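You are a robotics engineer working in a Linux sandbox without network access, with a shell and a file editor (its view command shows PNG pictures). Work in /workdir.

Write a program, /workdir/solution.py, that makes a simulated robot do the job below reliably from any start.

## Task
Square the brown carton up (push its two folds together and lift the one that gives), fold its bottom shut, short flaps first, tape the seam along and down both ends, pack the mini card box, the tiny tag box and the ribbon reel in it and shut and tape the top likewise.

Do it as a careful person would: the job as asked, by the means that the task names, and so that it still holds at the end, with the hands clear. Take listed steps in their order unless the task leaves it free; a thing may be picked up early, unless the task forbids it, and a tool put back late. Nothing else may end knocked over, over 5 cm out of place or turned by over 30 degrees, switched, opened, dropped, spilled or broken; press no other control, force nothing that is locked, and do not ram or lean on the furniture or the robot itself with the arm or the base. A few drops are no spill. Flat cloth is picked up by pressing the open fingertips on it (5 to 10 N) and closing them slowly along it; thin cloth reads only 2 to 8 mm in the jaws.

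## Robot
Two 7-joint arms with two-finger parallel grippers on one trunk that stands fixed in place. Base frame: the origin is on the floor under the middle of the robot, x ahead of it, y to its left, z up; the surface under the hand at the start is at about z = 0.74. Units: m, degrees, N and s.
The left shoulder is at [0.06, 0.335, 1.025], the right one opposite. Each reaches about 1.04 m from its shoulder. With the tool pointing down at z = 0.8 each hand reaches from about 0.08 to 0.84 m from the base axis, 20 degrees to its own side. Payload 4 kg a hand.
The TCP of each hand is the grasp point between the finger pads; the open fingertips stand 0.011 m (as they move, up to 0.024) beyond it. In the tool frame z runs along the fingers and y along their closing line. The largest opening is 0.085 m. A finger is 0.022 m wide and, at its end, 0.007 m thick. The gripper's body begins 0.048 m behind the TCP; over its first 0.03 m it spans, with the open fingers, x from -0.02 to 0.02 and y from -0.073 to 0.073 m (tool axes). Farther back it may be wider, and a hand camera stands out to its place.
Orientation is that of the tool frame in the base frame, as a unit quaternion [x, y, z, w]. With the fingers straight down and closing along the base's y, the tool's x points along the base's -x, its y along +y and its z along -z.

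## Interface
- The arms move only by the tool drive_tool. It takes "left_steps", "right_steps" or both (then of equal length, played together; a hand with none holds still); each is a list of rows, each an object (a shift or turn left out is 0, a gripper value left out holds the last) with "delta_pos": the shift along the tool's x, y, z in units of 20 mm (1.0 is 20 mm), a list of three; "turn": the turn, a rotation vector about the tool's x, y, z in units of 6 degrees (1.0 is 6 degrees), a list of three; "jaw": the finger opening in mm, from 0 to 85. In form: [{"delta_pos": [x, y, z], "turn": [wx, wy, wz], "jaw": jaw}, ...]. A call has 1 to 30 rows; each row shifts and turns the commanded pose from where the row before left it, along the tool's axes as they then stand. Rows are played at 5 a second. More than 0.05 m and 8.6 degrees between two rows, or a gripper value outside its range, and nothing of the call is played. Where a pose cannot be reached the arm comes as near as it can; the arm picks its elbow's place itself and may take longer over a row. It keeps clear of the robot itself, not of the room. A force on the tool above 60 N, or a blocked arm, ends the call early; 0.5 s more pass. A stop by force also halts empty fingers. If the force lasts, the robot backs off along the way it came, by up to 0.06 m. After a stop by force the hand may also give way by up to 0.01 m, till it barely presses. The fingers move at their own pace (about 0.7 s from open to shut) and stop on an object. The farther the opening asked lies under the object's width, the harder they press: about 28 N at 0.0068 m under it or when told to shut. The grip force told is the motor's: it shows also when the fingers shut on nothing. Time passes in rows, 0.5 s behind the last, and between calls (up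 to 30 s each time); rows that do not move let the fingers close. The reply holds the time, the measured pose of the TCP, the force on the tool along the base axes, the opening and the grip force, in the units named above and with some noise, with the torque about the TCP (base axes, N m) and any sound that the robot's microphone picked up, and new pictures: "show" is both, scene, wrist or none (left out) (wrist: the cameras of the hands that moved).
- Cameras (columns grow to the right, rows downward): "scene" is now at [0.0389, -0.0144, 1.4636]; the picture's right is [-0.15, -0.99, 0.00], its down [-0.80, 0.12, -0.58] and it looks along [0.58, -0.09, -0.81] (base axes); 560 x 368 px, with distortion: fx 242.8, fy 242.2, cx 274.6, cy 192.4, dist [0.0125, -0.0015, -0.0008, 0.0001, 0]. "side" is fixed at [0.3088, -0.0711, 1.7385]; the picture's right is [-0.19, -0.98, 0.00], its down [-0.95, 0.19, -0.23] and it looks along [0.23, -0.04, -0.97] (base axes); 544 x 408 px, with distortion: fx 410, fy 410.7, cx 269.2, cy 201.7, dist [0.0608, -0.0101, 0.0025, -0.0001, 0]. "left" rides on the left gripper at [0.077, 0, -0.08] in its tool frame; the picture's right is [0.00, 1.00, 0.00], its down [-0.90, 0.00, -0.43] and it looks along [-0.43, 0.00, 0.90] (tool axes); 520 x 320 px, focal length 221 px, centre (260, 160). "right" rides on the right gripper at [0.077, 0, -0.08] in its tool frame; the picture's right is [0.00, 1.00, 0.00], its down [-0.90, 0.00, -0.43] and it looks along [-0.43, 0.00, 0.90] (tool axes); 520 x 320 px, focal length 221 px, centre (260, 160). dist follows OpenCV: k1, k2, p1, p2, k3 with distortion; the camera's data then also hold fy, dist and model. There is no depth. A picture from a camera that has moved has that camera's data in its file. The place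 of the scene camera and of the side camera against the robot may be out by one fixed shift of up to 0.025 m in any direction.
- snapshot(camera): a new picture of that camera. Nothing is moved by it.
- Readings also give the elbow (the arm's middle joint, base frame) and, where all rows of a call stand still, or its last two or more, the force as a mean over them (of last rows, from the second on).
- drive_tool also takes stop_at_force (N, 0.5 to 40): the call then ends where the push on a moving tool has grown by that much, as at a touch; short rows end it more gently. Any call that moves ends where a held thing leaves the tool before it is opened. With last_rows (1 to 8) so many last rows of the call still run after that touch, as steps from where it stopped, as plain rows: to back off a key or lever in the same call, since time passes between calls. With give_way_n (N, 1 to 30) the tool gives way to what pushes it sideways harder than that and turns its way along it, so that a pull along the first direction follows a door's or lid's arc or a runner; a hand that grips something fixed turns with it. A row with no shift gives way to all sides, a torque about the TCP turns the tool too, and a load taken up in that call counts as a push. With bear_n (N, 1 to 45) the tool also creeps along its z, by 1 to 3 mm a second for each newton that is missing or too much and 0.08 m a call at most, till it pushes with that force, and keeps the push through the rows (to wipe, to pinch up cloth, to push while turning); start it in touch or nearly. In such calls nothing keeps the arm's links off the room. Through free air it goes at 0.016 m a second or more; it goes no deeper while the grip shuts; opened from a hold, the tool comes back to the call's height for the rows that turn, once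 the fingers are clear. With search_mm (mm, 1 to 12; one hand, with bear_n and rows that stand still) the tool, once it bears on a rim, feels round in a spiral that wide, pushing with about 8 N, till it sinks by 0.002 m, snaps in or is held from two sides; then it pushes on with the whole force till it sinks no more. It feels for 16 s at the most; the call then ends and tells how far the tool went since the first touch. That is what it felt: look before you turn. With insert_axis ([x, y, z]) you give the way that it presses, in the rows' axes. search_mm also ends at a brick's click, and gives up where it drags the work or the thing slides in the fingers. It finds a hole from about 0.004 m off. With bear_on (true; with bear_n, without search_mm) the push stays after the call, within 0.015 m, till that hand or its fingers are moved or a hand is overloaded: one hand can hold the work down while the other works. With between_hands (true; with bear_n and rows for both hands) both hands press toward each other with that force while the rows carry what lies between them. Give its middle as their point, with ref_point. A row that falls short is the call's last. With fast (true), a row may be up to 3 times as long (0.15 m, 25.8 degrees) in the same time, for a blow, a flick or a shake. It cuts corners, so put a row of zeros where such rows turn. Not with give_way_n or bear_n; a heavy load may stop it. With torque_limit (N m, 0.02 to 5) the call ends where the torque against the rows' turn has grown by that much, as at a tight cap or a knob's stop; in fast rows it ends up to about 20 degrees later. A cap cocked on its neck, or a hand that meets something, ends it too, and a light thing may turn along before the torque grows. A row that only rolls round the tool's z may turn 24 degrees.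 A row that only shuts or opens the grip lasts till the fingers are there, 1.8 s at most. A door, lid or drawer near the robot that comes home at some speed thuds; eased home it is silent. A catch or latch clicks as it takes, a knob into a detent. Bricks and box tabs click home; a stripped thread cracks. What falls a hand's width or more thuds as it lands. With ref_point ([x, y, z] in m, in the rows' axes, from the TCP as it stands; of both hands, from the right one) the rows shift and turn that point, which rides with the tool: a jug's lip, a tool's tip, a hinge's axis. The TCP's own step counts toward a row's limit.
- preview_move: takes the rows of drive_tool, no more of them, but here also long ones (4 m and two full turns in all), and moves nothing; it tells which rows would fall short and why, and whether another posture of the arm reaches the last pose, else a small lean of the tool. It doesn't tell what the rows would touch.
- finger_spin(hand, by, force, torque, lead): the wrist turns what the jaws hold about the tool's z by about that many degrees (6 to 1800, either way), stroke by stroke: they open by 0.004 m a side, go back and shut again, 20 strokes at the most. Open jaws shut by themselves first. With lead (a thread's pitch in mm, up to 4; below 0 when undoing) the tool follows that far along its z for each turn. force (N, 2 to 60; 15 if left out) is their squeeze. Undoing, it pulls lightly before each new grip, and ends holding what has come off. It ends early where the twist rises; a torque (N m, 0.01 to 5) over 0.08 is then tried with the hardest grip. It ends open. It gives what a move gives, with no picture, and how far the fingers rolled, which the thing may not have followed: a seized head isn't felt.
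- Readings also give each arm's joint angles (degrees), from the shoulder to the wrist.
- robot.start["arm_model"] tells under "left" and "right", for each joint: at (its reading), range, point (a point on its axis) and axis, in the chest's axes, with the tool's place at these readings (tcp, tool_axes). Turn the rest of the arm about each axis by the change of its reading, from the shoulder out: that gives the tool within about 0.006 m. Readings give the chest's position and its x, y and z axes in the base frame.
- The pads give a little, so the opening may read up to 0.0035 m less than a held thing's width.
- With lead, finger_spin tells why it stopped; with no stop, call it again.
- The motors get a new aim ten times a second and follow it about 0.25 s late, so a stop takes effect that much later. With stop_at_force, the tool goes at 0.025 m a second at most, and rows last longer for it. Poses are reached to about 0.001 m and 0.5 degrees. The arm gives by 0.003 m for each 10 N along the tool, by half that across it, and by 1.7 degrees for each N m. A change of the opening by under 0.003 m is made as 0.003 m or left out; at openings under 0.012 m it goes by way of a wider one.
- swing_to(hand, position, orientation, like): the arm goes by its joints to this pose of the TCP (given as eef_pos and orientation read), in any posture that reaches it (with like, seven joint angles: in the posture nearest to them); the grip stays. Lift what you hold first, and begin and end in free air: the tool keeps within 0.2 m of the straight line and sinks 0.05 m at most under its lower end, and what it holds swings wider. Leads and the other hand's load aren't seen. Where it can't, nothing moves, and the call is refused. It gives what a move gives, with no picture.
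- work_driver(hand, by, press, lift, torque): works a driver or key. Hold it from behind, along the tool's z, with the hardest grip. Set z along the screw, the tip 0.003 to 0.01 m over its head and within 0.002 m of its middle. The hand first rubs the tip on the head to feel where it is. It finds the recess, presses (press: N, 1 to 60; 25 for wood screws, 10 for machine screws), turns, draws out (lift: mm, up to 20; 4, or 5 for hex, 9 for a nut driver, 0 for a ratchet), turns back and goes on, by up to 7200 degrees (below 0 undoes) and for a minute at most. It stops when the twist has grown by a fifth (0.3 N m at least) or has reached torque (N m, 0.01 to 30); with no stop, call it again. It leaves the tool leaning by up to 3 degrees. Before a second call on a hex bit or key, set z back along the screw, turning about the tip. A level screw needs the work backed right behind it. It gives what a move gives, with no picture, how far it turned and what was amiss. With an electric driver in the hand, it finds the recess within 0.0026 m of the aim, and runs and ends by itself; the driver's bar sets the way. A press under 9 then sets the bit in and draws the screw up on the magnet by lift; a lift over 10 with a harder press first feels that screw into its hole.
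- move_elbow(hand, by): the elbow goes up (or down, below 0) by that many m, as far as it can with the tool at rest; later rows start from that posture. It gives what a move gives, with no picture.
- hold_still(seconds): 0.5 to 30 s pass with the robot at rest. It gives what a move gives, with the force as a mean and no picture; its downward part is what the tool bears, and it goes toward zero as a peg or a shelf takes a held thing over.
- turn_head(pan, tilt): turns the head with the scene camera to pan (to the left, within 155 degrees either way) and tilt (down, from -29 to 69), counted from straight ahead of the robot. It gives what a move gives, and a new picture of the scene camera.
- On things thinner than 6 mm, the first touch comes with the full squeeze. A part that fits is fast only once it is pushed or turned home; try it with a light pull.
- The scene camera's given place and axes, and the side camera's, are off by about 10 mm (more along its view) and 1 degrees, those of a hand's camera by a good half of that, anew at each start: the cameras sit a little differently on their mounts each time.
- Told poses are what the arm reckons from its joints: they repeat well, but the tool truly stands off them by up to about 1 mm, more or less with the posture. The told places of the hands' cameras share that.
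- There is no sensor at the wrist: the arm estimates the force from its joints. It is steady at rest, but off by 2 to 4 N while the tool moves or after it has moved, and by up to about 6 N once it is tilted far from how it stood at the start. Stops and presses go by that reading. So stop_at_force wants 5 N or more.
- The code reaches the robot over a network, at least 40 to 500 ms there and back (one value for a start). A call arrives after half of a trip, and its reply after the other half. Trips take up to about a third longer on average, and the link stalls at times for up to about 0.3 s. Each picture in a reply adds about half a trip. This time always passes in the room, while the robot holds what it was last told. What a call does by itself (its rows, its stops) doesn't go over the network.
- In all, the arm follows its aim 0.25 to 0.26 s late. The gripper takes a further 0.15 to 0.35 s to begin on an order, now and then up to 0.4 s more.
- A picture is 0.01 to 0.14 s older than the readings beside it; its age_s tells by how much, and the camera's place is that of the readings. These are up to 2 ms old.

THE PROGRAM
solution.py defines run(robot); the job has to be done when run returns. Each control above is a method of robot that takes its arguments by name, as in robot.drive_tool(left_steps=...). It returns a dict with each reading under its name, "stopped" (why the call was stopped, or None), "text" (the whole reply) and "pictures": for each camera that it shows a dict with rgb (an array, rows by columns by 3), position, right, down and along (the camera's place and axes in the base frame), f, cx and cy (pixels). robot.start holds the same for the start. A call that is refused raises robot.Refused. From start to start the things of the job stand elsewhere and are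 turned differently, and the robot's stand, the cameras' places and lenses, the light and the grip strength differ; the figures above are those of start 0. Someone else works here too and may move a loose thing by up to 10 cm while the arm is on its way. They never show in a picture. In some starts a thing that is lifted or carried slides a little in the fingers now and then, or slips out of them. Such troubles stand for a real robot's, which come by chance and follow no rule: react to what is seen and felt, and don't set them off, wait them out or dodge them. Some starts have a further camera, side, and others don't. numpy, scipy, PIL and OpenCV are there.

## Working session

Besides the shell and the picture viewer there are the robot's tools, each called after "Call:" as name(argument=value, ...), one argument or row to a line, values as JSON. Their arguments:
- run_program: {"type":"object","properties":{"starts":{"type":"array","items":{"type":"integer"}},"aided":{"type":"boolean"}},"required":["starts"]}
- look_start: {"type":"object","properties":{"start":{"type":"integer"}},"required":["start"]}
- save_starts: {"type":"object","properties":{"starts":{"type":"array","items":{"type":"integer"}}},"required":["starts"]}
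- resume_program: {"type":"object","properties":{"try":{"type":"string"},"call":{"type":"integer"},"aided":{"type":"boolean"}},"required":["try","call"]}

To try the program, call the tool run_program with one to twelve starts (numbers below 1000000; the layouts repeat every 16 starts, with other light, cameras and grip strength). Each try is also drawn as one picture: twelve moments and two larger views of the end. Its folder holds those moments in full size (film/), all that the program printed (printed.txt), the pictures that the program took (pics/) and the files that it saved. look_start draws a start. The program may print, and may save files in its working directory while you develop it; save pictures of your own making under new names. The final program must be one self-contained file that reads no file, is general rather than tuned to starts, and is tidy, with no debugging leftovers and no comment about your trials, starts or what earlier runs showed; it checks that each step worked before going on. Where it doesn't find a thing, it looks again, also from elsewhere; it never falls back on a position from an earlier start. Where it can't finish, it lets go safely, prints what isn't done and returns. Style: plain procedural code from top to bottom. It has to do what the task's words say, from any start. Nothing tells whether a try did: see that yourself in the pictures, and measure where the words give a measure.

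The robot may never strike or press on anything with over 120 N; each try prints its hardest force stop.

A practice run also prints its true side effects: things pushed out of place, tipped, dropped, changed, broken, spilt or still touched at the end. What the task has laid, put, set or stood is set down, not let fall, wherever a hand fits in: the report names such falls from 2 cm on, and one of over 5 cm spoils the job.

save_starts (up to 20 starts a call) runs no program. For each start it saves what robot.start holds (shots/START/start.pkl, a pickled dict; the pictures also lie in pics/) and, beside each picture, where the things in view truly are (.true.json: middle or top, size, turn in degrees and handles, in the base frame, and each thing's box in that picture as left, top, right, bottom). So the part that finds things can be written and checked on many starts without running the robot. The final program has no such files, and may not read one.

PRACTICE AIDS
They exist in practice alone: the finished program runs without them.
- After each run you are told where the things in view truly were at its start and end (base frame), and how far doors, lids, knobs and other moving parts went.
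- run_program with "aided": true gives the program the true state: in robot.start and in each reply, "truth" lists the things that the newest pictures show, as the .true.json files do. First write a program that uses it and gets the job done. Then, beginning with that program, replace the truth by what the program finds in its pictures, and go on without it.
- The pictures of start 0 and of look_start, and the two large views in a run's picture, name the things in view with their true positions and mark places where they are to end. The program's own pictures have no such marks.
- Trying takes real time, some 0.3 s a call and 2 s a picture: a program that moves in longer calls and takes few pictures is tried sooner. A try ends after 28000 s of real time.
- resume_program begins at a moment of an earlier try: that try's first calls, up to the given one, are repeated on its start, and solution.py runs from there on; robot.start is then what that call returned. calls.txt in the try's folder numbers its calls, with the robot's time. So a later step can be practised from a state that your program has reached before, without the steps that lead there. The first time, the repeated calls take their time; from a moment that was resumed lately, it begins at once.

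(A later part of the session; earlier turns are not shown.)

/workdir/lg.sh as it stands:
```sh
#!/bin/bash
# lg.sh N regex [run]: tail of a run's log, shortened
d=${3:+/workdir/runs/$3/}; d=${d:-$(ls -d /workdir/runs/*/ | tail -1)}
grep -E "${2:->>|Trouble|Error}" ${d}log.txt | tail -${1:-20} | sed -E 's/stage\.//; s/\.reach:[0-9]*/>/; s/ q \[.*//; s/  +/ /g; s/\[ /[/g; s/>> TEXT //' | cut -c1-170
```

Call:
resume_program(
  try="040_start106",
  call=118,
  aided=true,
)

```text
start 106: the program ran to its end; ended at 423 s after 38 calls; force stops 0; side effects: carton left bottom is still touched; carton back bottom is still touched; carton right bottom is still touched; picture: runs/041_start106/film.png
truly, at the start (base frame, m): brown carton middle [0.35, -0.141, 0.742], turned -105.0 degrees; mini card box middle [0.457, 0.054, 0.756], turned 99.0 degrees; brown carton inside top [0.311, -0.131, 0.811], turned -105.0 degrees; tiny tag box middle [0.327, 0.035, 0.754], turned 113.0 degrees; ribbon reel middle [0.627, 0.103, 0.753], turned 5.0 degrees; red tape gun middle [0.402, -0.506, 0.769], turned 13.0 degrees; brown carton back top flap middle [0.393, -0.291, 0.75], turned to 0.0 degrees (shut 90.0, open 0.0); carton leaflet middle [0.702, -0.2, 0.873], turned -85.0 degrees; brown carton back wall middle [0.316, -0.271, 0.75], turned to 178.0 degrees (shut 90.0, open 0.0); brown carton front top flap middle [0.427, -0.161, 0.742], turned to 0.0 degrees (shut 90.0, open 0.0); brown carton left top flap middle [0.43, -0.133, 0.748], turned to 0.0 degrees (shut 90.0, open 0.0); brown carton back bottom flap middle [0.238, -0.251, 0.75], turned to 0.0 degrees (shut 90.0, open 0.0); brown carton left wall middle [0.357, -0.114, 0.748], turned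 to 2.0 degrees (shut 90.0, open 0.0); brown carton left bottom flap middle [0.283, -0.095, 0.748], turned to 0.0 degrees (shut 90.0, open 0.0); brown carton front bottom flap middle [0.272, -0.121, 0.742], turned to 0.0 degrees (shut 90.0, open 0.0)
truly, at the end (base frame, m): brown carton middle [0.503, -0.256, 0.853], turned 28.0 degrees; mini card box middle [0.457, 0.054, 0.756], turned 99.0 degrees; brown carton inside top [0.47, -0.195, 0.893], turned 28.0 degrees; tiny tag box middle [0.327, 0.035, 0.754], turned 113.0 degrees; ribbon reel middle [0.627, 0.103, 0.753], turned 5.0 degrees; brown carton back bottom flap middle [0.446, -0.135, 0.934], turned to 7.2 degrees (shut 90.0, open 0.0); brown carton left bottom flap middle [0.418, -0.225, 0.889], turned to 100.3 degrees (shut 90.0, open 0.0); brown carton right bottom flap middle [0.528, -0.163, 0.889], turned to 100.6 degrees (shut 90.0, open 0.0); brown carton front bottom flap middle [0.503, -0.257, 0.934], turned to -1.4 degrees (shut 90.0, open 0.0); brown carton back wall middle [0.444, -0.131, 0.854], turned to 92.9 degrees (shut 90.0, open 0.0); brown carton left wall middle [0.388, -0.239, 0.854], turned to 87.1 degrees (shut 90.0, open 0.0); brown carton right wall middle [0.559, -0.148, 0.854], turned to 87.1 degrees (shut 90.0, open 0.0); brown carton front top flap middle [0.501, -0.252, 0.774], turned to 7.7 degrees (shut 90.0, open 0.0); brown carton back top flap middle [0.444, -0.131, 0.774], turned to 0.9 degrees (shut 90.0, open 0.0); brown carton left top flap middle [0.388, -0.239, 0.778], turned to -0.0 degrees (shut 90.0, open 0.0); brown carton right top flap middle [0.559, -0.148, 0.778], turned to 0.0 degrees (shut 90.0, open 0.0)
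truly, parts that move: brown carton back top flap turns from 90 (shut) to 0 (open) degrees: 0 at the start, 0 to 1.4 on the way, 0.9 at the end; brown carton back wall turns from 90 (shut) to 0 (open) degrees: 178 at the start, 46.3 to 178 on the way, 92.9 at the end; brown carton front top flap turns from 90 (shut) to 0 (open) degrees: 0 at the start, 0 to 7.7 on the way, 7.7 at the end; brown carton left top flap turns from 90 (shut) to 0 (open) degrees: 0 at the start, 0 to 0 on the way, -0 at the end; brown carton back bottom flap turns from 90 (shut) to 0 (open) degrees: 0 at the start, -1.5 to 7.2 on the way, 7.2 at the end; brown carton left wall turns from 90 (shut) to 0 (open) degrees: 2 at the start, 2 to 133.7 on the way, 87.1 at the end; brown carton left bottom flap turns from 90 (shut) to 0 (open) degrees: 0 at the start, 0 to 120.4 on the way, 100.3 at the end; brown carton front bottom flap turns from 90 (shut) to 0 (open) degrees: 0 at the start, -1.5 to 0.1 on the way, -1.4 at the end
```

```bash
cd /workdir && ./lg.sh 30 '>>' 041_start106; cat st.py; wc -l *.py
```

```text
>> above d [0. 0.] z0.8541 roll -90.0 a87.4 b=-1.5 f=-1.4 l=72.2 r=73.0 L [0.1 1.4 0.1] R [1.8 0. 1.7]
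>> k0 d [-0.1 0. ] z0.8541 roll -90.0 a87.3 b=-1.5 f=-1.4 l=88.5 r=88.6 L [0.2 1.4 0. ] R [3.2 1.1 2.6]
>> k11 d [-0.1 0. ] z0.8541 roll -90.0 a87.3 b=-1.5 f=-1.4 l=100.0 r=100.8 L [-0.1 1.4 0.1] R [1.8 0.3 4.1]
>> a0 d [-0.1 0. ] z0.8541 roll -90.0 a87.3 b=0.0 f=-1.4 l=100.2 r=100.9 L [0. 1.1 0.5] R [1.7 0.4 3.8]
>> a5 d [0.4 0.9] z0.8541 roll -90.0 a87.3 b=2.8 f=-1.4 l=100.3 r=101.1 L [-1.4 -0.6 1.1] R [1.4 0.3 2. ]
>> a10 d [-0.3 2.3] z0.8541 roll -90.0 a87.1 b=5.1 f=-1.4 l=100.8 r=101.4 L [-1.8 -2.2 -0.2] R [1.5 0.8 1.8]
>> a20 d [-0.6 8.1] z0.8544 roll -89.6 a87.1 b=6.7 f=-1.4 l=100.8 r=101.1 L [-1.4 -3.2 3.1] R [1.6 0.7 1.4]
>> a30 d [-0.8 16.1] z0.8528 roll -90.1 a87.1 b=7.2 f=-1.4 l=100.3 r=100.6 L [-1.1 -1.4 2.6] R [1.8 0.3 1.2]
>> END real 65 s card [0.457, 0.054, 0.756] y99 t0 | tag [0.327, 0.035, 0.754] y113 t0 | reel [0.627, 0.103, 0.753] y5 t0 | tape [0.402, -0.506, 0.769] y13 t0 bb=7 ft=8 l
CALL0 = 118
def stage():
    box = true_box({'stand': 'inverted', 'yaw': 208, 'flaps': (72, 72, 0, 0)})
    rim, along, across = box_frame(box)
    def keep(z): return touching(rim + 0.036 * across + z * UP, UP, hand_axes(across, across, 14), 85)
    def pose(angle, off=0.0, lift=0.0, r=.045):
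        return on_flap(rim - across * WIDTH / 2 + lift * UP, -across, angle, r, hand_axes(-along, -across, 40), off)
    def tell(tag):
        pics = shoot('scene', 'left', 'right'); t = true_box(box); dump(tag, pics)
        print('>>', tag, 'd', ((t['centre'] - box['centre']) @ np.c_[along, across] * 1000).round(1), 'z%.4f roll %.1f a%.1f' % (t['z'], t['roll'], t['angle']), ' '.join('%s=%.1f' % (n.split()[2][0], x['now']) for n, x in sorted(TRUTH.items()) if 'bottom flap' in n), 'L', (reading('left', 'force') @ np.c_[along, across, UP]).round(1), 'R', (reading('right', 'force') @ np.c_[along, across, UP]).round(1))
    reach('left', [pose(0, .025, .06), pose(0), pose(90)]); reach('right', [keep(.1), keep(0)])
    go({'left': [pose(0, .02)], 'right': [keep(.035)]}, step=.02); tell('above')
    move('right', keep(0), step=.008); tell('k0')
    move('right', keep(-.011), step=.008); tell('k11')
    for a in (0, 5, 10, 20, 30):
        move('left', pose(a), step=.007); tell('a%d' % a)
    45 box.py
    11 clr.py
     2 devarm.py
    78 devlog.py
     9 devstage.py
    39 devtruth.py
     8 dry.py
    22 dv.py
    26 e1.py
    22 e2.py
    32 e3.py
    23 e4.py
     5 e5.py
     9 e6.py
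     4 e7.py
    57 flap.py
    53 flip.py
    34 gun0.py
    37 gun1.py
    16 k1.py
    30 k10.py
    10 k11.py
    11 k2.py
    17 k3.py
    19 k4.py
    11 k5.py
    12 k6.py
    25 k7.py
    34 k8.py
    15 k9.py
    62 kin.py
    70 lib0.py
    24 m2.py
    89 mock.py
    16 mont.py
    11 off.py
   381 p1_move.py
    27 p2_stub.py
   561 p3_job.py
    11 probe.py
  1113 solution.py
    37 sq.py
    16 st.py
    13 summ.py
    46 tape.py
    30 tape4.py
    34 vt.py
  3257 total
```

```bash
cd /workdir && cat p1_move.py
```

```text
"""Squares a flat carton up, tapes its bottom, packs three things in it and tapes its top.

Units are m, degrees and N, in the robot's base frame. A pose is (position, rotation matrix) and
may carry a finger opening in mm as a third member. A way is a list of poses.
"""
import itertools

import cv2
import numpy as np
from scipy.spatial.transform import Rotation

TABLE = 0.74
LENGTH, WIDTH, HEIGHT, FLAP, CARD = 0.19, 0.135, 0.091, 0.068, 0.0035
ITEMS = {"mini card box": (0.09, 0.055, 0.032),
         "tiny tag box": (0.075, 0.05, 0.028),
         "ribbon reel": (0.052, 0.052, 0.026)}

# The gun's axes: along the handle to the nose, toward the roll, and out of its upper side.
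GUN_GRIP = np.array([-0.053, -0.017, -0.002])
GUN_ROLL = np.array([0.037, 0.0075, 0.0])
GUN_ROLLER = np.array([0.1415, -0.0505, 0.0])
GUN_BLADE = np.array([0.1305, -0.0245, 0.0])
GUN_THICKNESS, ROLLER_RADIUS = 0.058, 0.012

HANDS = ("left", "right")
UP = np.array([0.0, 0.0, 1.0])
DOWN = np.diag([-1.0, 1.0, -1.0])
SWING_HEIGHT = 1.09
GRASP_LEAN = 14
ELBOW = {"left": -15, "right": -65}  # joint 3, as it suits the work
LOWEST_ELBOW = 104  # joint 2, beyond which the elbow comes near the table

state = {}


class Trouble(Exception):
    """A move or a look went wrong; the step may be tried again."""


# ---------------------------------------------------------------- geometry

def vec(*numbers):
    return np.array(numbers, float)


def at_height(point, z):
    return vec(point[0], point[1], z)


def unit(v):
    return v / np.linalg.norm(v)


def about(axis, angle):
    return Rotation.from_rotvec(unit(np.asarray(axis, float)) * np.radians(angle)).as_matrix()


def yawed(angle):
    return about(UP, angle)


def pitched(angle):
    return about((0, 1, 0), angle)


def heading(angle):
    return vec(cos(angle), sin(angle), 0)


def sin(angle):
    return np.sin(np.radians(angle))


def cos(angle):
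    return np.cos(np.radians(angle))


def wrapped(angle, period=360):
    return (angle + period / 2) % period - period / 2


def angle_between(first, second):
    return np.degrees(Rotation.from_matrix(first.T @ second).magnitude())


def between(a, b, share):
    turn = Rotation.from_matrix(a[1].T @ b[1]).as_rotvec()
    return (a[0] + (b[0] - a[0]) * share, a[1] @ Rotation.from_rotvec(turn * share).as_matrix(), *b[2:])


def rows_needed(a, b, step, turn):
    return max(1, int(np.ceil(max(np.linalg.norm(b[0] - a[0]) / step, angle_between(a[1], b[1]) / turn) - 1e-6)))


def shifted(pose, by):
    return (pose[0] + by, *pose[1:])


def hand_axes(camera_side, lean_side=None, lean=0):
    """Fingers down, the camera toward camera_side, then the wrist leaning toward lean_side."""
    upright = np.column_stack([camera_side, np.cross(-UP, camera_side), -UP])
    return upright if lean_side is None else about(np.cross(UP, lean_side), lean) @ upright


def tip_length(gap):
    """How far the fingertips stand beyond the TCP at an opening in mm."""
    return 0.011 + 0.0533 * (np.sqrt(1 - ((gap / 2000 - 0.005) / 0.057) ** 2) - 0.753)


def touching(point, normal, axes, gap=0):
    """The pose in which the fingertips' foremost edge lies at a point of a face."""
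    edge = -np.clip(axes[:, :2].T @ normal / 0.15, -1, 1) * (0.010, gap / 2000 + 0.006)
    return point - axes[:, :2] @ edge - axes[:, 2] * (tip_length(gap) - 0.001), axes, gap


# ---------------------------------------------------------------- the arms' model

def load_arms(start):
    chest = vec(*start["chest position"])
    state["arms"] = {}
    for hand, arm in start["arm_model"].items():
        limits = np.array(arm["range"], float)
        state["arms"][hand] = {
            "at": vec(*arm["at"]), "low": limits[:, 0], "high": limits[:, 1],
            "axes": [unit(vec(*axis)) for axis in arm["axis"]], "points": np.array(arm["point"]) + chest,
            "tcp": arm["tcp"] + chest, "tool": Rotation.from_matrix(np.array(arm["tool_axes"]).T).as_matrix()}


def shoulder(hand):
    return state["arms"][hand]["points"][1]


def forward(hand, joints):
    """The tool's position and axes, and each joint's point and axis."""
    arm = state["arms"][hand]
    turns = Rotation.from_rotvec(arm["axes"] * np.radians(joints - arm["at"])[:, None]).as_matrix()
    rotation, offset, points, axes = np.eye(3), np.zeros(3), [], []
    for axis, point, turn in zip(arm["axes"], arm["points"], turns):
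        points.append(rotation @ point + offset)
        axes.append(rotation @ axis)
        offset = offset + rotation @ (point - turn @ point)
        rotation = rotation @ turn
    return rotation @ arm["tcp"] + offset, rotation @ arm["tool"], np.array(points), np.array(axes)


def inverse(hand, pose, joints, easing=0):
    """The joint angles nearest to the given ones that reach a pose, or None.

    The first rounds, so many as easing tells, also draw the joints from their limits and set the elbow.
    """
    arm = state["arms"][hand]
    middle, half = (arm["low"] + arm["high"]) / 2, (arm["high"] - arm["low"]) / 2
    for count in range(easing + 10):
        tcp, tool, points, axes = forward(hand, joints)
        error = np.r_[pose[0] - tcp, 0.3 * Rotation.from_matrix(pose[1] @ tool.T).as_rotvec()]
        jacobian = np.vstack([np.cross(axes, tcp - points).T, 0.3 * axes.T])
        solver = jacobian.T @ np.linalg.inv(jacobian @ jacobian.T + 1e-4 * np.eye(6))
        change = solver @ error
        if count < easing:
            comfort = -30 * ((joints - middle) / half) ** 7 / half
            comfort[2] -= 0.01 * (joints[2] - ELBOW[hand])
            change += (np.eye(7) - solver @ jacobian) @ comfort
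        elif np.linalg.norm(error) < 5e-4:
            break
        change *= 0.4 / max(0.4, np.abs(change).max())
        joints = np.clip(joints + np.degrees(change), arm["low"], arm["high"])
    return joints if np.linalg.norm(error) < 0.002 else None


def follow(hand, joints, way):
    """The least leeway of any joint along a way (-1: it can't be followed) and the last posture.

    A joint that has to whirl round, as near a straight wrist, counts as having little.
    """
    arm, margin = state["arms"][hand], 90
    for a, b in zip(way, way[1:]):
        count = rows_needed(a, b, 0.04, 10)
        for i in range(count):
            before, joints = joints, inverse(hand, between(a, b, (i + 1) / count), joints)
            if joints is None or joints[1] > LOWEST_ELBOW:
                return -1, None
            margin = min(margin, (joints - arm["low"]).min(), (arm["high"] - joints).min(),
                         300 / (1 + np.abs(joints - before).max()))
    return margin, joints


def merit(hand, joints, approach, way):
    """How well a posture suits an approach and the way behind it; below 0 it doesn't do."""
    margin, joints = follow(hand, joints, approach)
    if margin >= 0:
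        margin = min(margin, follow(hand, joints, way)[0])
    if margin < 8:
        return margin
    return min(margin, 16) + 8 * (joints[5] > 0) + np.clip(12 - 0.4 * abs(joints[2] - ELBOW[hand]), 0, 8)


def postures(hand, pose):
    """The distinct elbow-up postures that reach a pose."""
    found = []
    for wrist, roll in itertools.product(((10, 70), (-90, 60), (90, 60), (100, -60), (-100, -60)), (-110, 0, 110)):
        joints = inverse(hand, pose, vec(0 if hand == "left" else -20, 45, ELBOW[hand], 90, *wrist, roll), 24)
        if (joints is not None and joints[1] > -25 and abs(joints[2] - ELBOW[hand]) < 60
                and all(np.abs(joints - other).max() > 40 for other in found)):
            found.append(joints)
    return found


# ---------------------------------------------------------------- moving

def note(reply):
    state["readings"].update(reply)
    return reply


def reading(hand, name):
    return np.array(state["readings"][f"{hand}_{name}"], float)


def measured(hand):
    return reading(hand, "eef_pos"), Rotation.from_quat(reading(hand, "orientation")).as_matrix()


def aimed(hand):
    return state["aim"][hand]


def gap(hand):
    return 1000 * float(reading(hand, "finger_gap"))


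def wait(seconds):
    while seconds > 0:
        note(state["robot"].hold_still(seconds=max(0.5, min(30, seconds))))
        seconds -= 30


def row(a, b):
    step = {"delta_pos": (a[1].T @ (b[0] - a[0]) / 0.02).tolist(),
            "turn": (np.degrees(Rotation.from_matrix(a[1].T @ b[1]).as_rotvec()) / 6).tolist()}
    if len(b) > 2:
        step["jaw"] = float(b[2])
    return step


def go(ways, step=0.04, turn=8.0, feel=None, loosely=False):
    """Plays each hand's way, pose for pose together.

    With feel (N) it ends at a touch, and loosely it ends where an arm falls short; it then returns True.
    """
    options = {"stop_at_force": feel} if feel else {}
    while all(ways.values()):
        legs = {hand: list(zip([aimed(hand)] + way, way)) for hand, way in ways.items()}
        counts = np.max([[rows_needed(a, b, step, turn) for a, b in leg] for leg in legs.values()], axis=0)
        ways = {hand: [between(a, b, (i + 1) / n) for (a, b), n in zip(leg, counts) for i in range(n)]
                for hand, leg in legs.items()}
        played = min(30, int(counts.sum()))
        rows = {f"{hand}_steps": [row(a, b) for a, b in zip([aimed(hand)] + way, way[:played])]
                for hand, way in ways.items()}
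        reply = note(state["robot"].drive_tool(**rows, **options))
        stopped = reply["stopped"] or ""
        short = [hand for hand, way in ways.items() if fell_short(hand, way[played - 1], reply)]
        state["aim"].update({hand: way[played - 1][:2] for hand, way in ways.items()})
        state["aim"].update({hand: measured(hand) for hand in (HANDS if stopped else ways if short else ())})
        if "left the tool" in stopped:
            played = int(stopped.split("row ")[1].split()[0].strip(":,")) - 1
        elif (stopped and feel) or (short and loosely and not stopped):
            return True
        elif stopped or short:
            raise Trouble(stopped or f"the {short[0]} arm fell short")
        ways = {hand: way[played:] for hand, way in ways.items()}
    return False


def fell_short(hand, pose, reply):
    position, axes = measured(hand)
    return np.linalg.norm(position - pose[0]) > 0.025 or angle_between(axes, pose[1]) > 7


def move(hand, *way, **options):
    return go({hand: list(way)}, **options)


def move_both(pose_of, stations, **options):
    """Moves both hands through pose_of(hand, *station) for each station."""
    return go({hand: [pose_of(hand, *station) for station in stations] for hand in HANDS}, **options)


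def set_jaws(hand, opening):
    move(hand, (*aimed(hand), opening))


def settle(hand):
    """In free air: makes up for what the hand stands off its aim, as it does after a stop."""
    goal, (position, axes) = aimed(hand), measured(hand)
    if np.linalg.norm(position - goal[0]) > 0.0015 or angle_between(axes, goal[1]) > 0.7:
        state["aim"][hand] = position, axes
        move(hand, goal)


def wrench(hand):
    return np.r_[reading(hand, "force"), reading(hand, "ft_torque")]


def push_at(hand, point, normal, unloaded):
    """How hard the hand, or what it holds, bears on a face at a point."""
    noise = np.repeat((1.2, 0.12), 3)
    pattern = np.r_[normal, np.cross(point - measured(hand)[0], normal)] / noise
    return pattern @ ((wrench(hand) - unloaded) / noise) / (pattern @ pattern)


def raised(hand, pose):
    """A pose above all that stands on the table, drawn toward the shoulder where the reach asks for it."""
    position = at_height(pose[0], max(pose[0][2], SWING_HEIGHT))
    wrist = position - 0.31 * pose[1][:, 2] - shoulder(hand)
    span = np.hypot(*wrist[:2])
    room = np.sqrt(max(0.645 ** 2 - wrist[2] ** 2, 0.06))
    return (position + at_height(wrist, 0) * (np.clip(span, 0.24, room) / span - 1), *pose[1:])


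def best_posture(hand, way):
    """The merit of the posture that suits a way best, and that posture (None: the arm goes on as it stands)."""
    here, joints = aimed(hand), reading(hand, "joint angles")
    arrive = raised(hand, way[0])
    direct = merit(hand, joints, [here, raised(hand, here), arrive, way[0]], way)
    options = [(direct + 3 * (direct >= 0), direct, None)]
    if direct < 28:
        for posture in postures(hand, arrive):
            worth = merit(hand, posture, [arrive, way[0]], way)
            options.append((worth - 0.002 * np.abs(posture - joints).sum() * (worth > 2), worth, posture))
    return max(options, key=lambda option: option[0])[1:]


def reach(hand, way):
    """Brings the hand from above to the way's first pose, in a posture from which it can follow the rest."""
    worth, posture = best_posture(hand, way)
    leave, arrive = raised(hand, aimed(hand)), raised(hand, way[0])
    if worth < 0:
        raise Trouble(f"the {hand} arm can't reach its work")
    if posture is None:
        move(hand, leave, arrive, way[0])
    else:
        if aimed(hand)[0][2] < SWING_HEIGHT - 0.01:
            move(hand, leave, loosely=True)
        swing(hand, arrive, posture)
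        move(hand, way[0])
    settle(hand)


def swing(hand, pose, posture):
    """Changes the arm's posture on the way to a pose; the wrist is flipped in stages that keep the hand high."""
    joints = reading(hand, "joint angles")
    flips = abs(posture[4] - joints[4]) > 90
    stages = [joints + (posture - joints) * share for share in (0.33, 0.67) if flips]
    for stage in stages:
        while forward(hand, stage)[0][2] < SWING_HEIGHT - 0.02:
            stage[1] -= 2
    for like, goal in zip(stages + [posture], [forward(hand, stage) for stage in stages] + [pose]):
        try:
            reply = note(state["robot"].swing_to(hand=hand, position=goal[0].tolist(), like=like.tolist(),
                                                 orientation=Rotation.from_matrix(goal[1]).as_quat().tolist()))
        except state["robot"].Refused as refusal:
            raise Trouble(str(refusal))
        state["aim"][hand] = measured(hand) if reply["stopped"] else goal[:2]
        if reply["stopped"]:
            raise Trouble(reply["stopped"])


def park(hand):
    """Takes the hand to its own side, out of the scene camera's view of the table."""
    if hand == "left":
        reach(hand, [(vec(0.36, 0.30, SWING_HEIGHT), yawed(135) @ DOWN)])
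    else:
        reach(hand, [(vec(0.36, -0.60, SWING_HEIGHT), yawed(180) @ DOWN)])


def viewpoint(hand, target, distance, turn=0):
    """A pose that points at a target from above; the camera faces away from the shoulder, then turns."""
    outward = at_height(target - shoulder(hand), 0)
    lean = np.clip(130 * (np.linalg.norm(outward) - 0.40), -15, 32)
    axes = hand_axes(yawed(turn) @ unit(outward), -unit(outward), lean)
    return target - distance * axes[:, 2], axes, 85
```

```bash
cd /workdir && sed -n 1,290p p3_job.py
```

```text
# ---------------------------------------------------------------- choosing room on the table

def clearance(centre, yaw, half_length, half_width, discs):
    """The gap between a rectangle and the nearest of the discs (x, y, radius)."""
    local = np.abs((discs[:, :2] - centre[:2]) @ yawed(yaw)[:2, :2]) - (half_length, half_width)
    return (np.linalg.norm(np.maximum(local, 0), axis=1) + np.minimum(local.max(axis=1), 0) - discs[:, 2]).min()


def lack(room, wanted):
    return max(0.0, wanted - room)


def loose_things(but=None):
    return np.array([disc for name, discs in state["discs"].items() if name != but for disc in discs])


def squaring_place(flat):
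    """The middle and yaw at which the flat carton is best squared: where it lies, if there is room."""
    discs, middle, yaw = loose_things(), flat["centre"], wrapped(flat["yaw"] + 90) - 90

    def cost(shift, new_yaw):
        centre, along, across = middle + shift, heading(new_yaw), heading(new_yaw + 90)
        crowding = sum(lack(clearance(middle + shift * share, yaw + (new_yaw - yaw) * share ** 2,
                                      0.165, 0.114, discs), 0.002) for share in np.linspace(0.125, 1, 8)) / 4
        crowding += lack(clearance(centre - 0.182 * along, new_yaw, 0.018, 0.033, discs), 0.003)
        crowding += lack(clearance(centre + 0.19 * along, new_yaw, 0.025, 0.07, discs), 0.005)
        crowding += sum(lack(table_room(centre + x * along + y * across), room)
                        for x, y, room in ((-0.17, 0, 0.02), (0, -0.08, 0), (-0.16, 0.114, 0), (0.16, 0.114, 0.01)))
        for hand, x in (("left", -0.17), ("right", 0.16)):
            span = np.linalg.norm((centre + x * along - shoulder(hand))[:2])
            crowding += lack(span, 0.30) + lack(0.60, span)
        effort = np.linalg.norm(shift) + 0.001 * abs(new_yaw - yaw)
        best_yaw = -93 + 70 * ((centre + WIDTH / 2 * along)[1] + 0.22)
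        return crowding + 0.002 * lack(13, abs(new_yaw - best_yaw)) + 0.03 * effort + 0.002 * (effort > 0)

    options = itertools.product([vec(x, y, 0) for x in np.arange(-5, 6) * 0.02 for y in np.arange(-8, 6) * 0.015],
                                (yaw, -82, -92, -102))
    shift, new_yaw = min(options, key=lambda option: cost(*option))
    return middle + shift, new_yaw


def working_place():
    """Where the carton stands for the rest of the job, and the yaw of its seam.

    The right arm can draw the gun over it only along a line that passes just outside its shoulder.
    """
    discs, places = loose_things(), []
    for span, bearing, skew in itertools.product(np.arange(0.42, 0.485, 0.01), range(8, 34, 2), (4, 6, 8, 10, 12)):
        centre, yaw = at_height(shoulder("right"), 0) + span * heading(bearing), 180 + bearing + skew
        roll, wrist = centre - 0.18 * heading(yaw), centre - 0.15 * heading(yaw) + 0.26 * heading(yaw + 90)
        cost = lack(clearance(centre, 0, 0, 0, discs), 0.125) + lack(table_room(centre), 0.13)
        cost += lack(table_room(roll), -0.005) + lack(table_room(wrist), -0.08)
        cost += 0.1 * abs(span - 0.45) + 0.0001 * abs(bearing - 16) + 0.001 * abs(skew - 8 + 150 * (span - 0.45))
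        places.append((cost, centre, yaw))
    return min(places, key=lambda place: place[0])[1:]


# ---------------------------------------------------------------- squaring the carton

def slide_flat(flat, middle, yaw):
    """Slides the flat carton over the table under the fingertips of both hands."""
    start, start_yaw = flat["centre"], wrapped(flat["yaw"] + 90) - 90

    def pose(hand, share, lift):
        along = heading(start_yaw + (yaw - start_yaw) * share ** 2)
        outward, top = (along, 0.0117) if hand == "right" else (-along, 0.0085)
        point = at_height(start + (middle - start) * share + 0.115 * outward, TABLE + top + lift)
        ahead = at_height(point - shoulder(hand), 0)
        return touching(point, UP, hand_axes(-along, unit(ahead), np.clip(130 * (0.40 - np.linalg.norm(ahead)), 0, 18)))

    for hand in HANDS:
        reach(hand, [pose(hand, 0, 0.06), pose(hand, 0, 0), pose(hand, 1, 0)])
    move_both(pose, [(0, 0.01)], step=0.02)
    move_both(pose, [(0, -0.005)], step=0.004)
    move_both(pose, [(share, -0.005) for share in np.linspace(0.1, 1, 10)], step=0.008, turn=4)
    move_both(pose, [(1, 0.05)], step=0.02)


def square_up(flat):
    """Pushes the two folds together, lifts the right one and bends the walls past square, so that they stay."""
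    along, across, opened = heading(flat["yaw"]), heading(flat["yaw"] + 90), flat["angle"]
    left_fold = at_height(flat["centre"], TABLE) - along * (LENGTH + WIDTH * cos(opened)) / 2

    def fingers(hand, x, z, lean):
        outward = 1 if hand == "right" else -1
        axes = about(across, outward * lean) @ yawed(flat["yaw"]) @ DOWN
        edge = left_fold + x * along + z * UP
        return edge - axes[:, 2] * tip_length(50) - outward * 0.011 * axes[:, 0], axes, 50

    def slide(angle):
        return WIDTH * max(0, cos(opened) - cos(min(angle, 90))) if angle > 16 else 0

    def stop(angle, lean, back=0.0, lift=0.0):
        x = 0.0015 + slide(angle) - 0.003 * sin(angle) * (angle > 16) * (1 if angle < 60 else 0.7)
        return fingers("left", x - back, 0.0012 + 0.022 * sin(lean) + lift, lean)

    def arc(angle, press, lift=0.0):
        radius = WIDTH - press
        return fingers("right", slide(angle) + LENGTH + radius * cos(angle), CARD + radius * sin(angle) + lift, 8)

    first = max(opened, 2)
    reach("left", [stop(0, 6, 0.011, 0.06), stop(0, 6), stop(90, 22)])
    reach("right", [arc(first, -0.015, 0.06), arc(first, 0), arc(90, 0), arc(133, 0)])
    if go({"left": [stop(0, 6, 0.011, 0.01)], "right": [arc(first, -0.015, 0.01)]}, step=0.008, feel=10):
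        raise Trouble("something lies beside a fold")
    go({"left": [stop(0, 6, 0.007), stop(0, 6)], "right": [arc(first, -0.010), arc(first, 0.004)]}, step=0.004)
    for angle, press in ((4, 0.008), (8, 0.012), (12, 0.015), (16, 0.015)):
        if angle > opened:
            move("right", arc(angle, press), step=0.005)
    for angle, lean, press in ((22, 6, 0.011), (30, 6, 0.010), (45, 6, 0.008), (60, 10, 0.007), (70, 16, 0.006),
                               (80, 20, 0.006), (90, 22, 0.006)):
        if angle > opened:
            go({"left": [stop(angle, lean)], "right": [arc(angle, press)]}, step=0.008, turn=5)
    move("left", stop(90, 22, 0.03), stop(90, 20, 0.06, 0.1), stop(90, 20, 0.18, 0.22))
    for angle, press in ((100, 0.004), (110, 0.002), (120, -0.001), (133, -0.002)):
        move("right", arc(angle, press), step=0.008)
    wait(90)
    move("right", arc(120, -0.001), arc(110, 0.002), arc(100, 0.003), arc(88, 0.002), step=0.008)
    move("right", arc(88, -0.02), step=0.004)
    move("right", arc(88, -0.02, 0.08))
    return {"stand": "lying", "centre": at_height(left_fold + along * (slide(90) + LENGTH / 2), 0),
            "yaw": flat["yaw"], "angle": 87}


# ---------------------------------------------------------------- moving the squared carton

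def carry(start, end, half, rolls, tilts):
    """Squeezes the carton between the shut fingertips of both hands, rolls it about that line and sets it down.

    start and end are the point midway between the fingertips and the yaw of the line from left to right.
    Of the rolls, and of the tilts by which the fingers point down, those that suit the arms are taken.
    """
    def tip(hand, first, tilt, roll, point, yaw, rolled, tilted, out):
        inward, angle = heading(yaw) * (1 if hand == "left" else -1), first + rolled * roll
        level = about(heading(yaw), angle) @ np.column_stack([UP, np.cross(inward, UP), inward])
        edge = (0.011 * abs(cos(angle)) + 0.007 * abs(sin(angle))) * UP
        tilting = about(np.cross(UP, inward), tilted * tilt)
        return point - inward * (half + out) + edge - tilting @ (edge + 0.024 * inward), tilting @ level, 0

    def plan(hand, roll):
        return max((best_posture(hand, [tip(hand, *hold, roll, *station) for station in whole])[0], hold)
                   for hold in itertools.product((90, -90), tilts))

    def pose(hand, *station):
        return tip(hand, *plans[roll][hand][1], roll, *station)

    (source, yaw), (target, new_yaw), squeeze = start, end, -0.005
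    if rolls == (0,):
        aloft = [(source + 0.02 * UP, yaw, 0, 1), (target + 0.02 * UP, new_yaw, 1, 1)]
    else:
        free, free_yaw = vec(0.47, -0.16, TABLE + 0.19), new_yaw + wrapped(-88 - new_yaw) / 2
        aloft = [(at_height(source, free[2]), yaw, 0, 1), (free, free_yaw, 0, 1), (free, free_yaw, 0, 0),
                 (free, free_yaw, 0.5, 0), (free, free_yaw, 1, 0), (free, free_yaw, 1, 1),
                 (at_height(target, free[2]), new_yaw, 1, 1)]
    aloft = [(*station, squeeze) for station in aloft]
    down, away = (target - 0.002 * UP, new_yaw, 1, 1), (target + 0.15 * UP, new_yaw, 1, 1, 0.04)
    whole = [(source + 0.13 * UP, yaw, 0, 1, 0.04), (source, yaw, 0, 1, 0.025), (source, yaw, 0, 1, squeeze), *aloft,
             (*down, squeeze), (*down, 0.03), away]
    plans = {roll: {hand: plan(hand, roll) for hand in HANDS} for roll in rolls}
    roll = max(rolls, key=lambda roll: min(plans[roll].values()))
    for hand in HANDS:
        reach(hand, [pose(hand, *station) for station in whole])
    move_both(pose, whole[1:2], step=0.025)
    move_both(pose, whole[2:3], step=0.004)
    move_both(pose, aloft + [(target + 0.008 * UP, new_yaw, 1, 1, squeeze)], step=0.012, turn=5.5)
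    move_both(pose, [(*down, squeeze), (*down, 0.012)], step=0.003)
    move_both(pose, whole[-2:])


def stand_up(box):
    """Stands the lying tube on its top flaps, where it has room to be turned."""
    spot, _ = state["place"] = working_place()
    carry((at_height(box["centre"], TABLE + 0.071), box["yaw"]), (at_height(spot, TABLE + FLAP + HEIGHT / 2), -85),
          LENGTH / 2 + CARD, (-90,), (40,))
    return {"stand": "inverted", "centre": spot, "yaw": 95, "angle": box["angle"], "flaps": (0, 0, 0, 0)}


def turn_lengthwise(box):
    """Turns the standing tube by a long flap till its seam runs toward the robot."""
    spot, travel = state["place"]
    yaw = box["yaw"]

    def pose(share, z, opening):
        now = yaw + (travel - yaw) * min(1, share)
        centre = box["centre"] + (spot - box["centre"]) * max(0, share - 1)
        flap = centre + (WIDTH + CARD) / 2 * heading(now + 90)
        return at_height(flap, rim_height(box) + FLAP + z), yawed(now) @ DOWN, opening

    reach("right", [pose(0, 0.05, 44), pose(0, 0, 44), pose(1, 0, 44), pose(2, 0, 44)])
    move("right", pose(0, -0.005, 44), step=0.015)
    set_jaws("right", 0)
    move("right", *[pose(share, -0.004, 0) for share in (0.17, 0.33, 0.5, 0.67, 0.83, 1, 2)], step=0.01, turn=5)
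    set_jaws("right", 44)
    move("right", pose(2, 0.06, 44))
    return {**box, "centre": spot, "yaw": travel}


def turn_over(box):
    """Turns the carton onto its taped bottom."""
    spot, travel = state["place"]
    carry((at_height(box["centre"], TABLE + 0.084), box["yaw"] + 90), (at_height(spot, TABLE + 0.079), travel + 90),
          WIDTH / 2 + CARD, (180, -180), (40, 52))
    return {"stand": "upright", "centre": spot, "yaw": travel, "angle": 180 - box["angle"], "flaps": (0, 0, 0, 0)}


def out_of_place(box):
    spot, travel = state["place"]
    return np.linalg.norm(box["centre"] - spot) > 0.02 or abs(wrapped(box["yaw"] - travel, 180)) > 6


def put_in_place(box):
    spot, travel = state["place"]
    grip = rim_height(box) - 0.025
    carry((at_height(box["centre"], grip), box["yaw"] + 90), (at_height(spot, grip), travel + 90),
          WIDTH / 2 + CARD, (0,), (40, 52))
    return {**box, "centre": spot, "yaw": travel}


# ---------------------------------------------------------------- folding the flaps

def box_frame(box):
    """The middle of the upper rim, the way along the seam toward the robot, and the way to the robot's right."""
    return at_height(box["centre"], rim_height(box)), heading(box["yaw"]), heading(box["yaw"] + 90)


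def on_flap(hinge, outward, angle, distance, axes, off=0.0):
    """The shut fingertips on the outer face of a flap that is folded in by an angle."""
    normal = outward * cos(angle) + UP * sin(angle)
    point = hinge + distance * (UP * cos(angle) - outward * sin(angle))
    return touching(point + normal * (CARD + off), normal, axes)


def fold_short_flaps(box):
    """Bends both short flaps past flat and holds them there for a while, so that they keep most of the fold."""
    rim, along, _ = box_frame(box)

    def pose(hand, angle, off=0.0, lift=0.0):
        outward, axes = -along, hand_axes(-along)
        if hand == "left":
            aside = about(along, np.interp(angle, (50, 130), (28, 7)))
            outward, axes = along, aside @ hand_axes(-along, along, np.interp(angle, (110, 150), (24, 19)))
        return on_flap(rim + outward * LENGTH / 2 + (lift - 0.0045) * UP, outward, angle, 0.05, axes, off)

    first, deepest = min(box["flaps"][:2]), 127
    for hand in ("right", "left"):
        reach(hand, [pose(hand, first, 0.02, 0.06), pose(hand, first), pose(hand, deepest)])
    move_both(pose, [(first, 0.02)], step=0.02)
    move_both(pose, [(angle,) for angle in np.linspace(first, deepest, 10)], step=0.008)
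    wait(15)
    move_both(pose, [(angle,) for angle in np.linspace(deepest, 70, 5)] + [(55, 0, 0.07)], step=0.012)
    return {**box, "flaps": (72, 72, *box["flaps"][2:])}


def fold_long_flaps(box):
    """Folds the long flaps over the short ones and holds them, so that they spring back only part of the way.

    The right hand keeps both short flaps down till the left long flap lies on them.
    """
    rim, along, across = box_frame(box)

    def keep(z):
        return touching(rim + 0.036 * across + z * UP, UP, hand_axes(across, across, 14), 85)

    def pose(hand, angle, off=0.0, lift=0.0):
        outward = across if hand == "right" else -across
        axes = hand_axes(across, across, 25) if hand == "right" else hand_axes(-along, -across, 40)
        return on_flap(rim + outward * WIDTH / 2 + lift * UP, outward, angle, 0.045, axes, off)

    def arc(hand):
        return [pose(hand, angle) for angle in np.linspace(first[hand], 90, 8)] + [pose(hand, 90, -0.004)]

    first = dict(zip(HANDS, box["flaps"][2:]))
    outside = {hand: pose(hand, first[hand], 0.025, 0.06) for hand in HANDS}
    reach("left", [outside["left"], *arc("left")])
    reach("right", [keep(0.10), keep(0), keep(0.10), outside["right"], *arc("right")])
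    go({"left": [pose("left", first["left"], 0.02)], "right": [keep(0.035)]}, step=0.02)
    move("right", keep(-0.011), step=0.008)
    move("left", *arc("left"), step=0.007)
    move("right", keep(0.095), outside["right"], pose("right", first["right"], 0.02), step=0.02)
    move("right", *arc("right"), step=0.007)
    wait(25)
    move_both(pose, [(75,), (60,), (45,), (30, 0.03, 0.03), (0, 0.08, 0.08)], step=0.015)
    return {**box, "flaps": (88, 88, 52, 52)}


def spread_long_flaps(box):
    """Bends both long flaps outward, to make room for the hand."""
    rim, along, across = box_frame(box)
```

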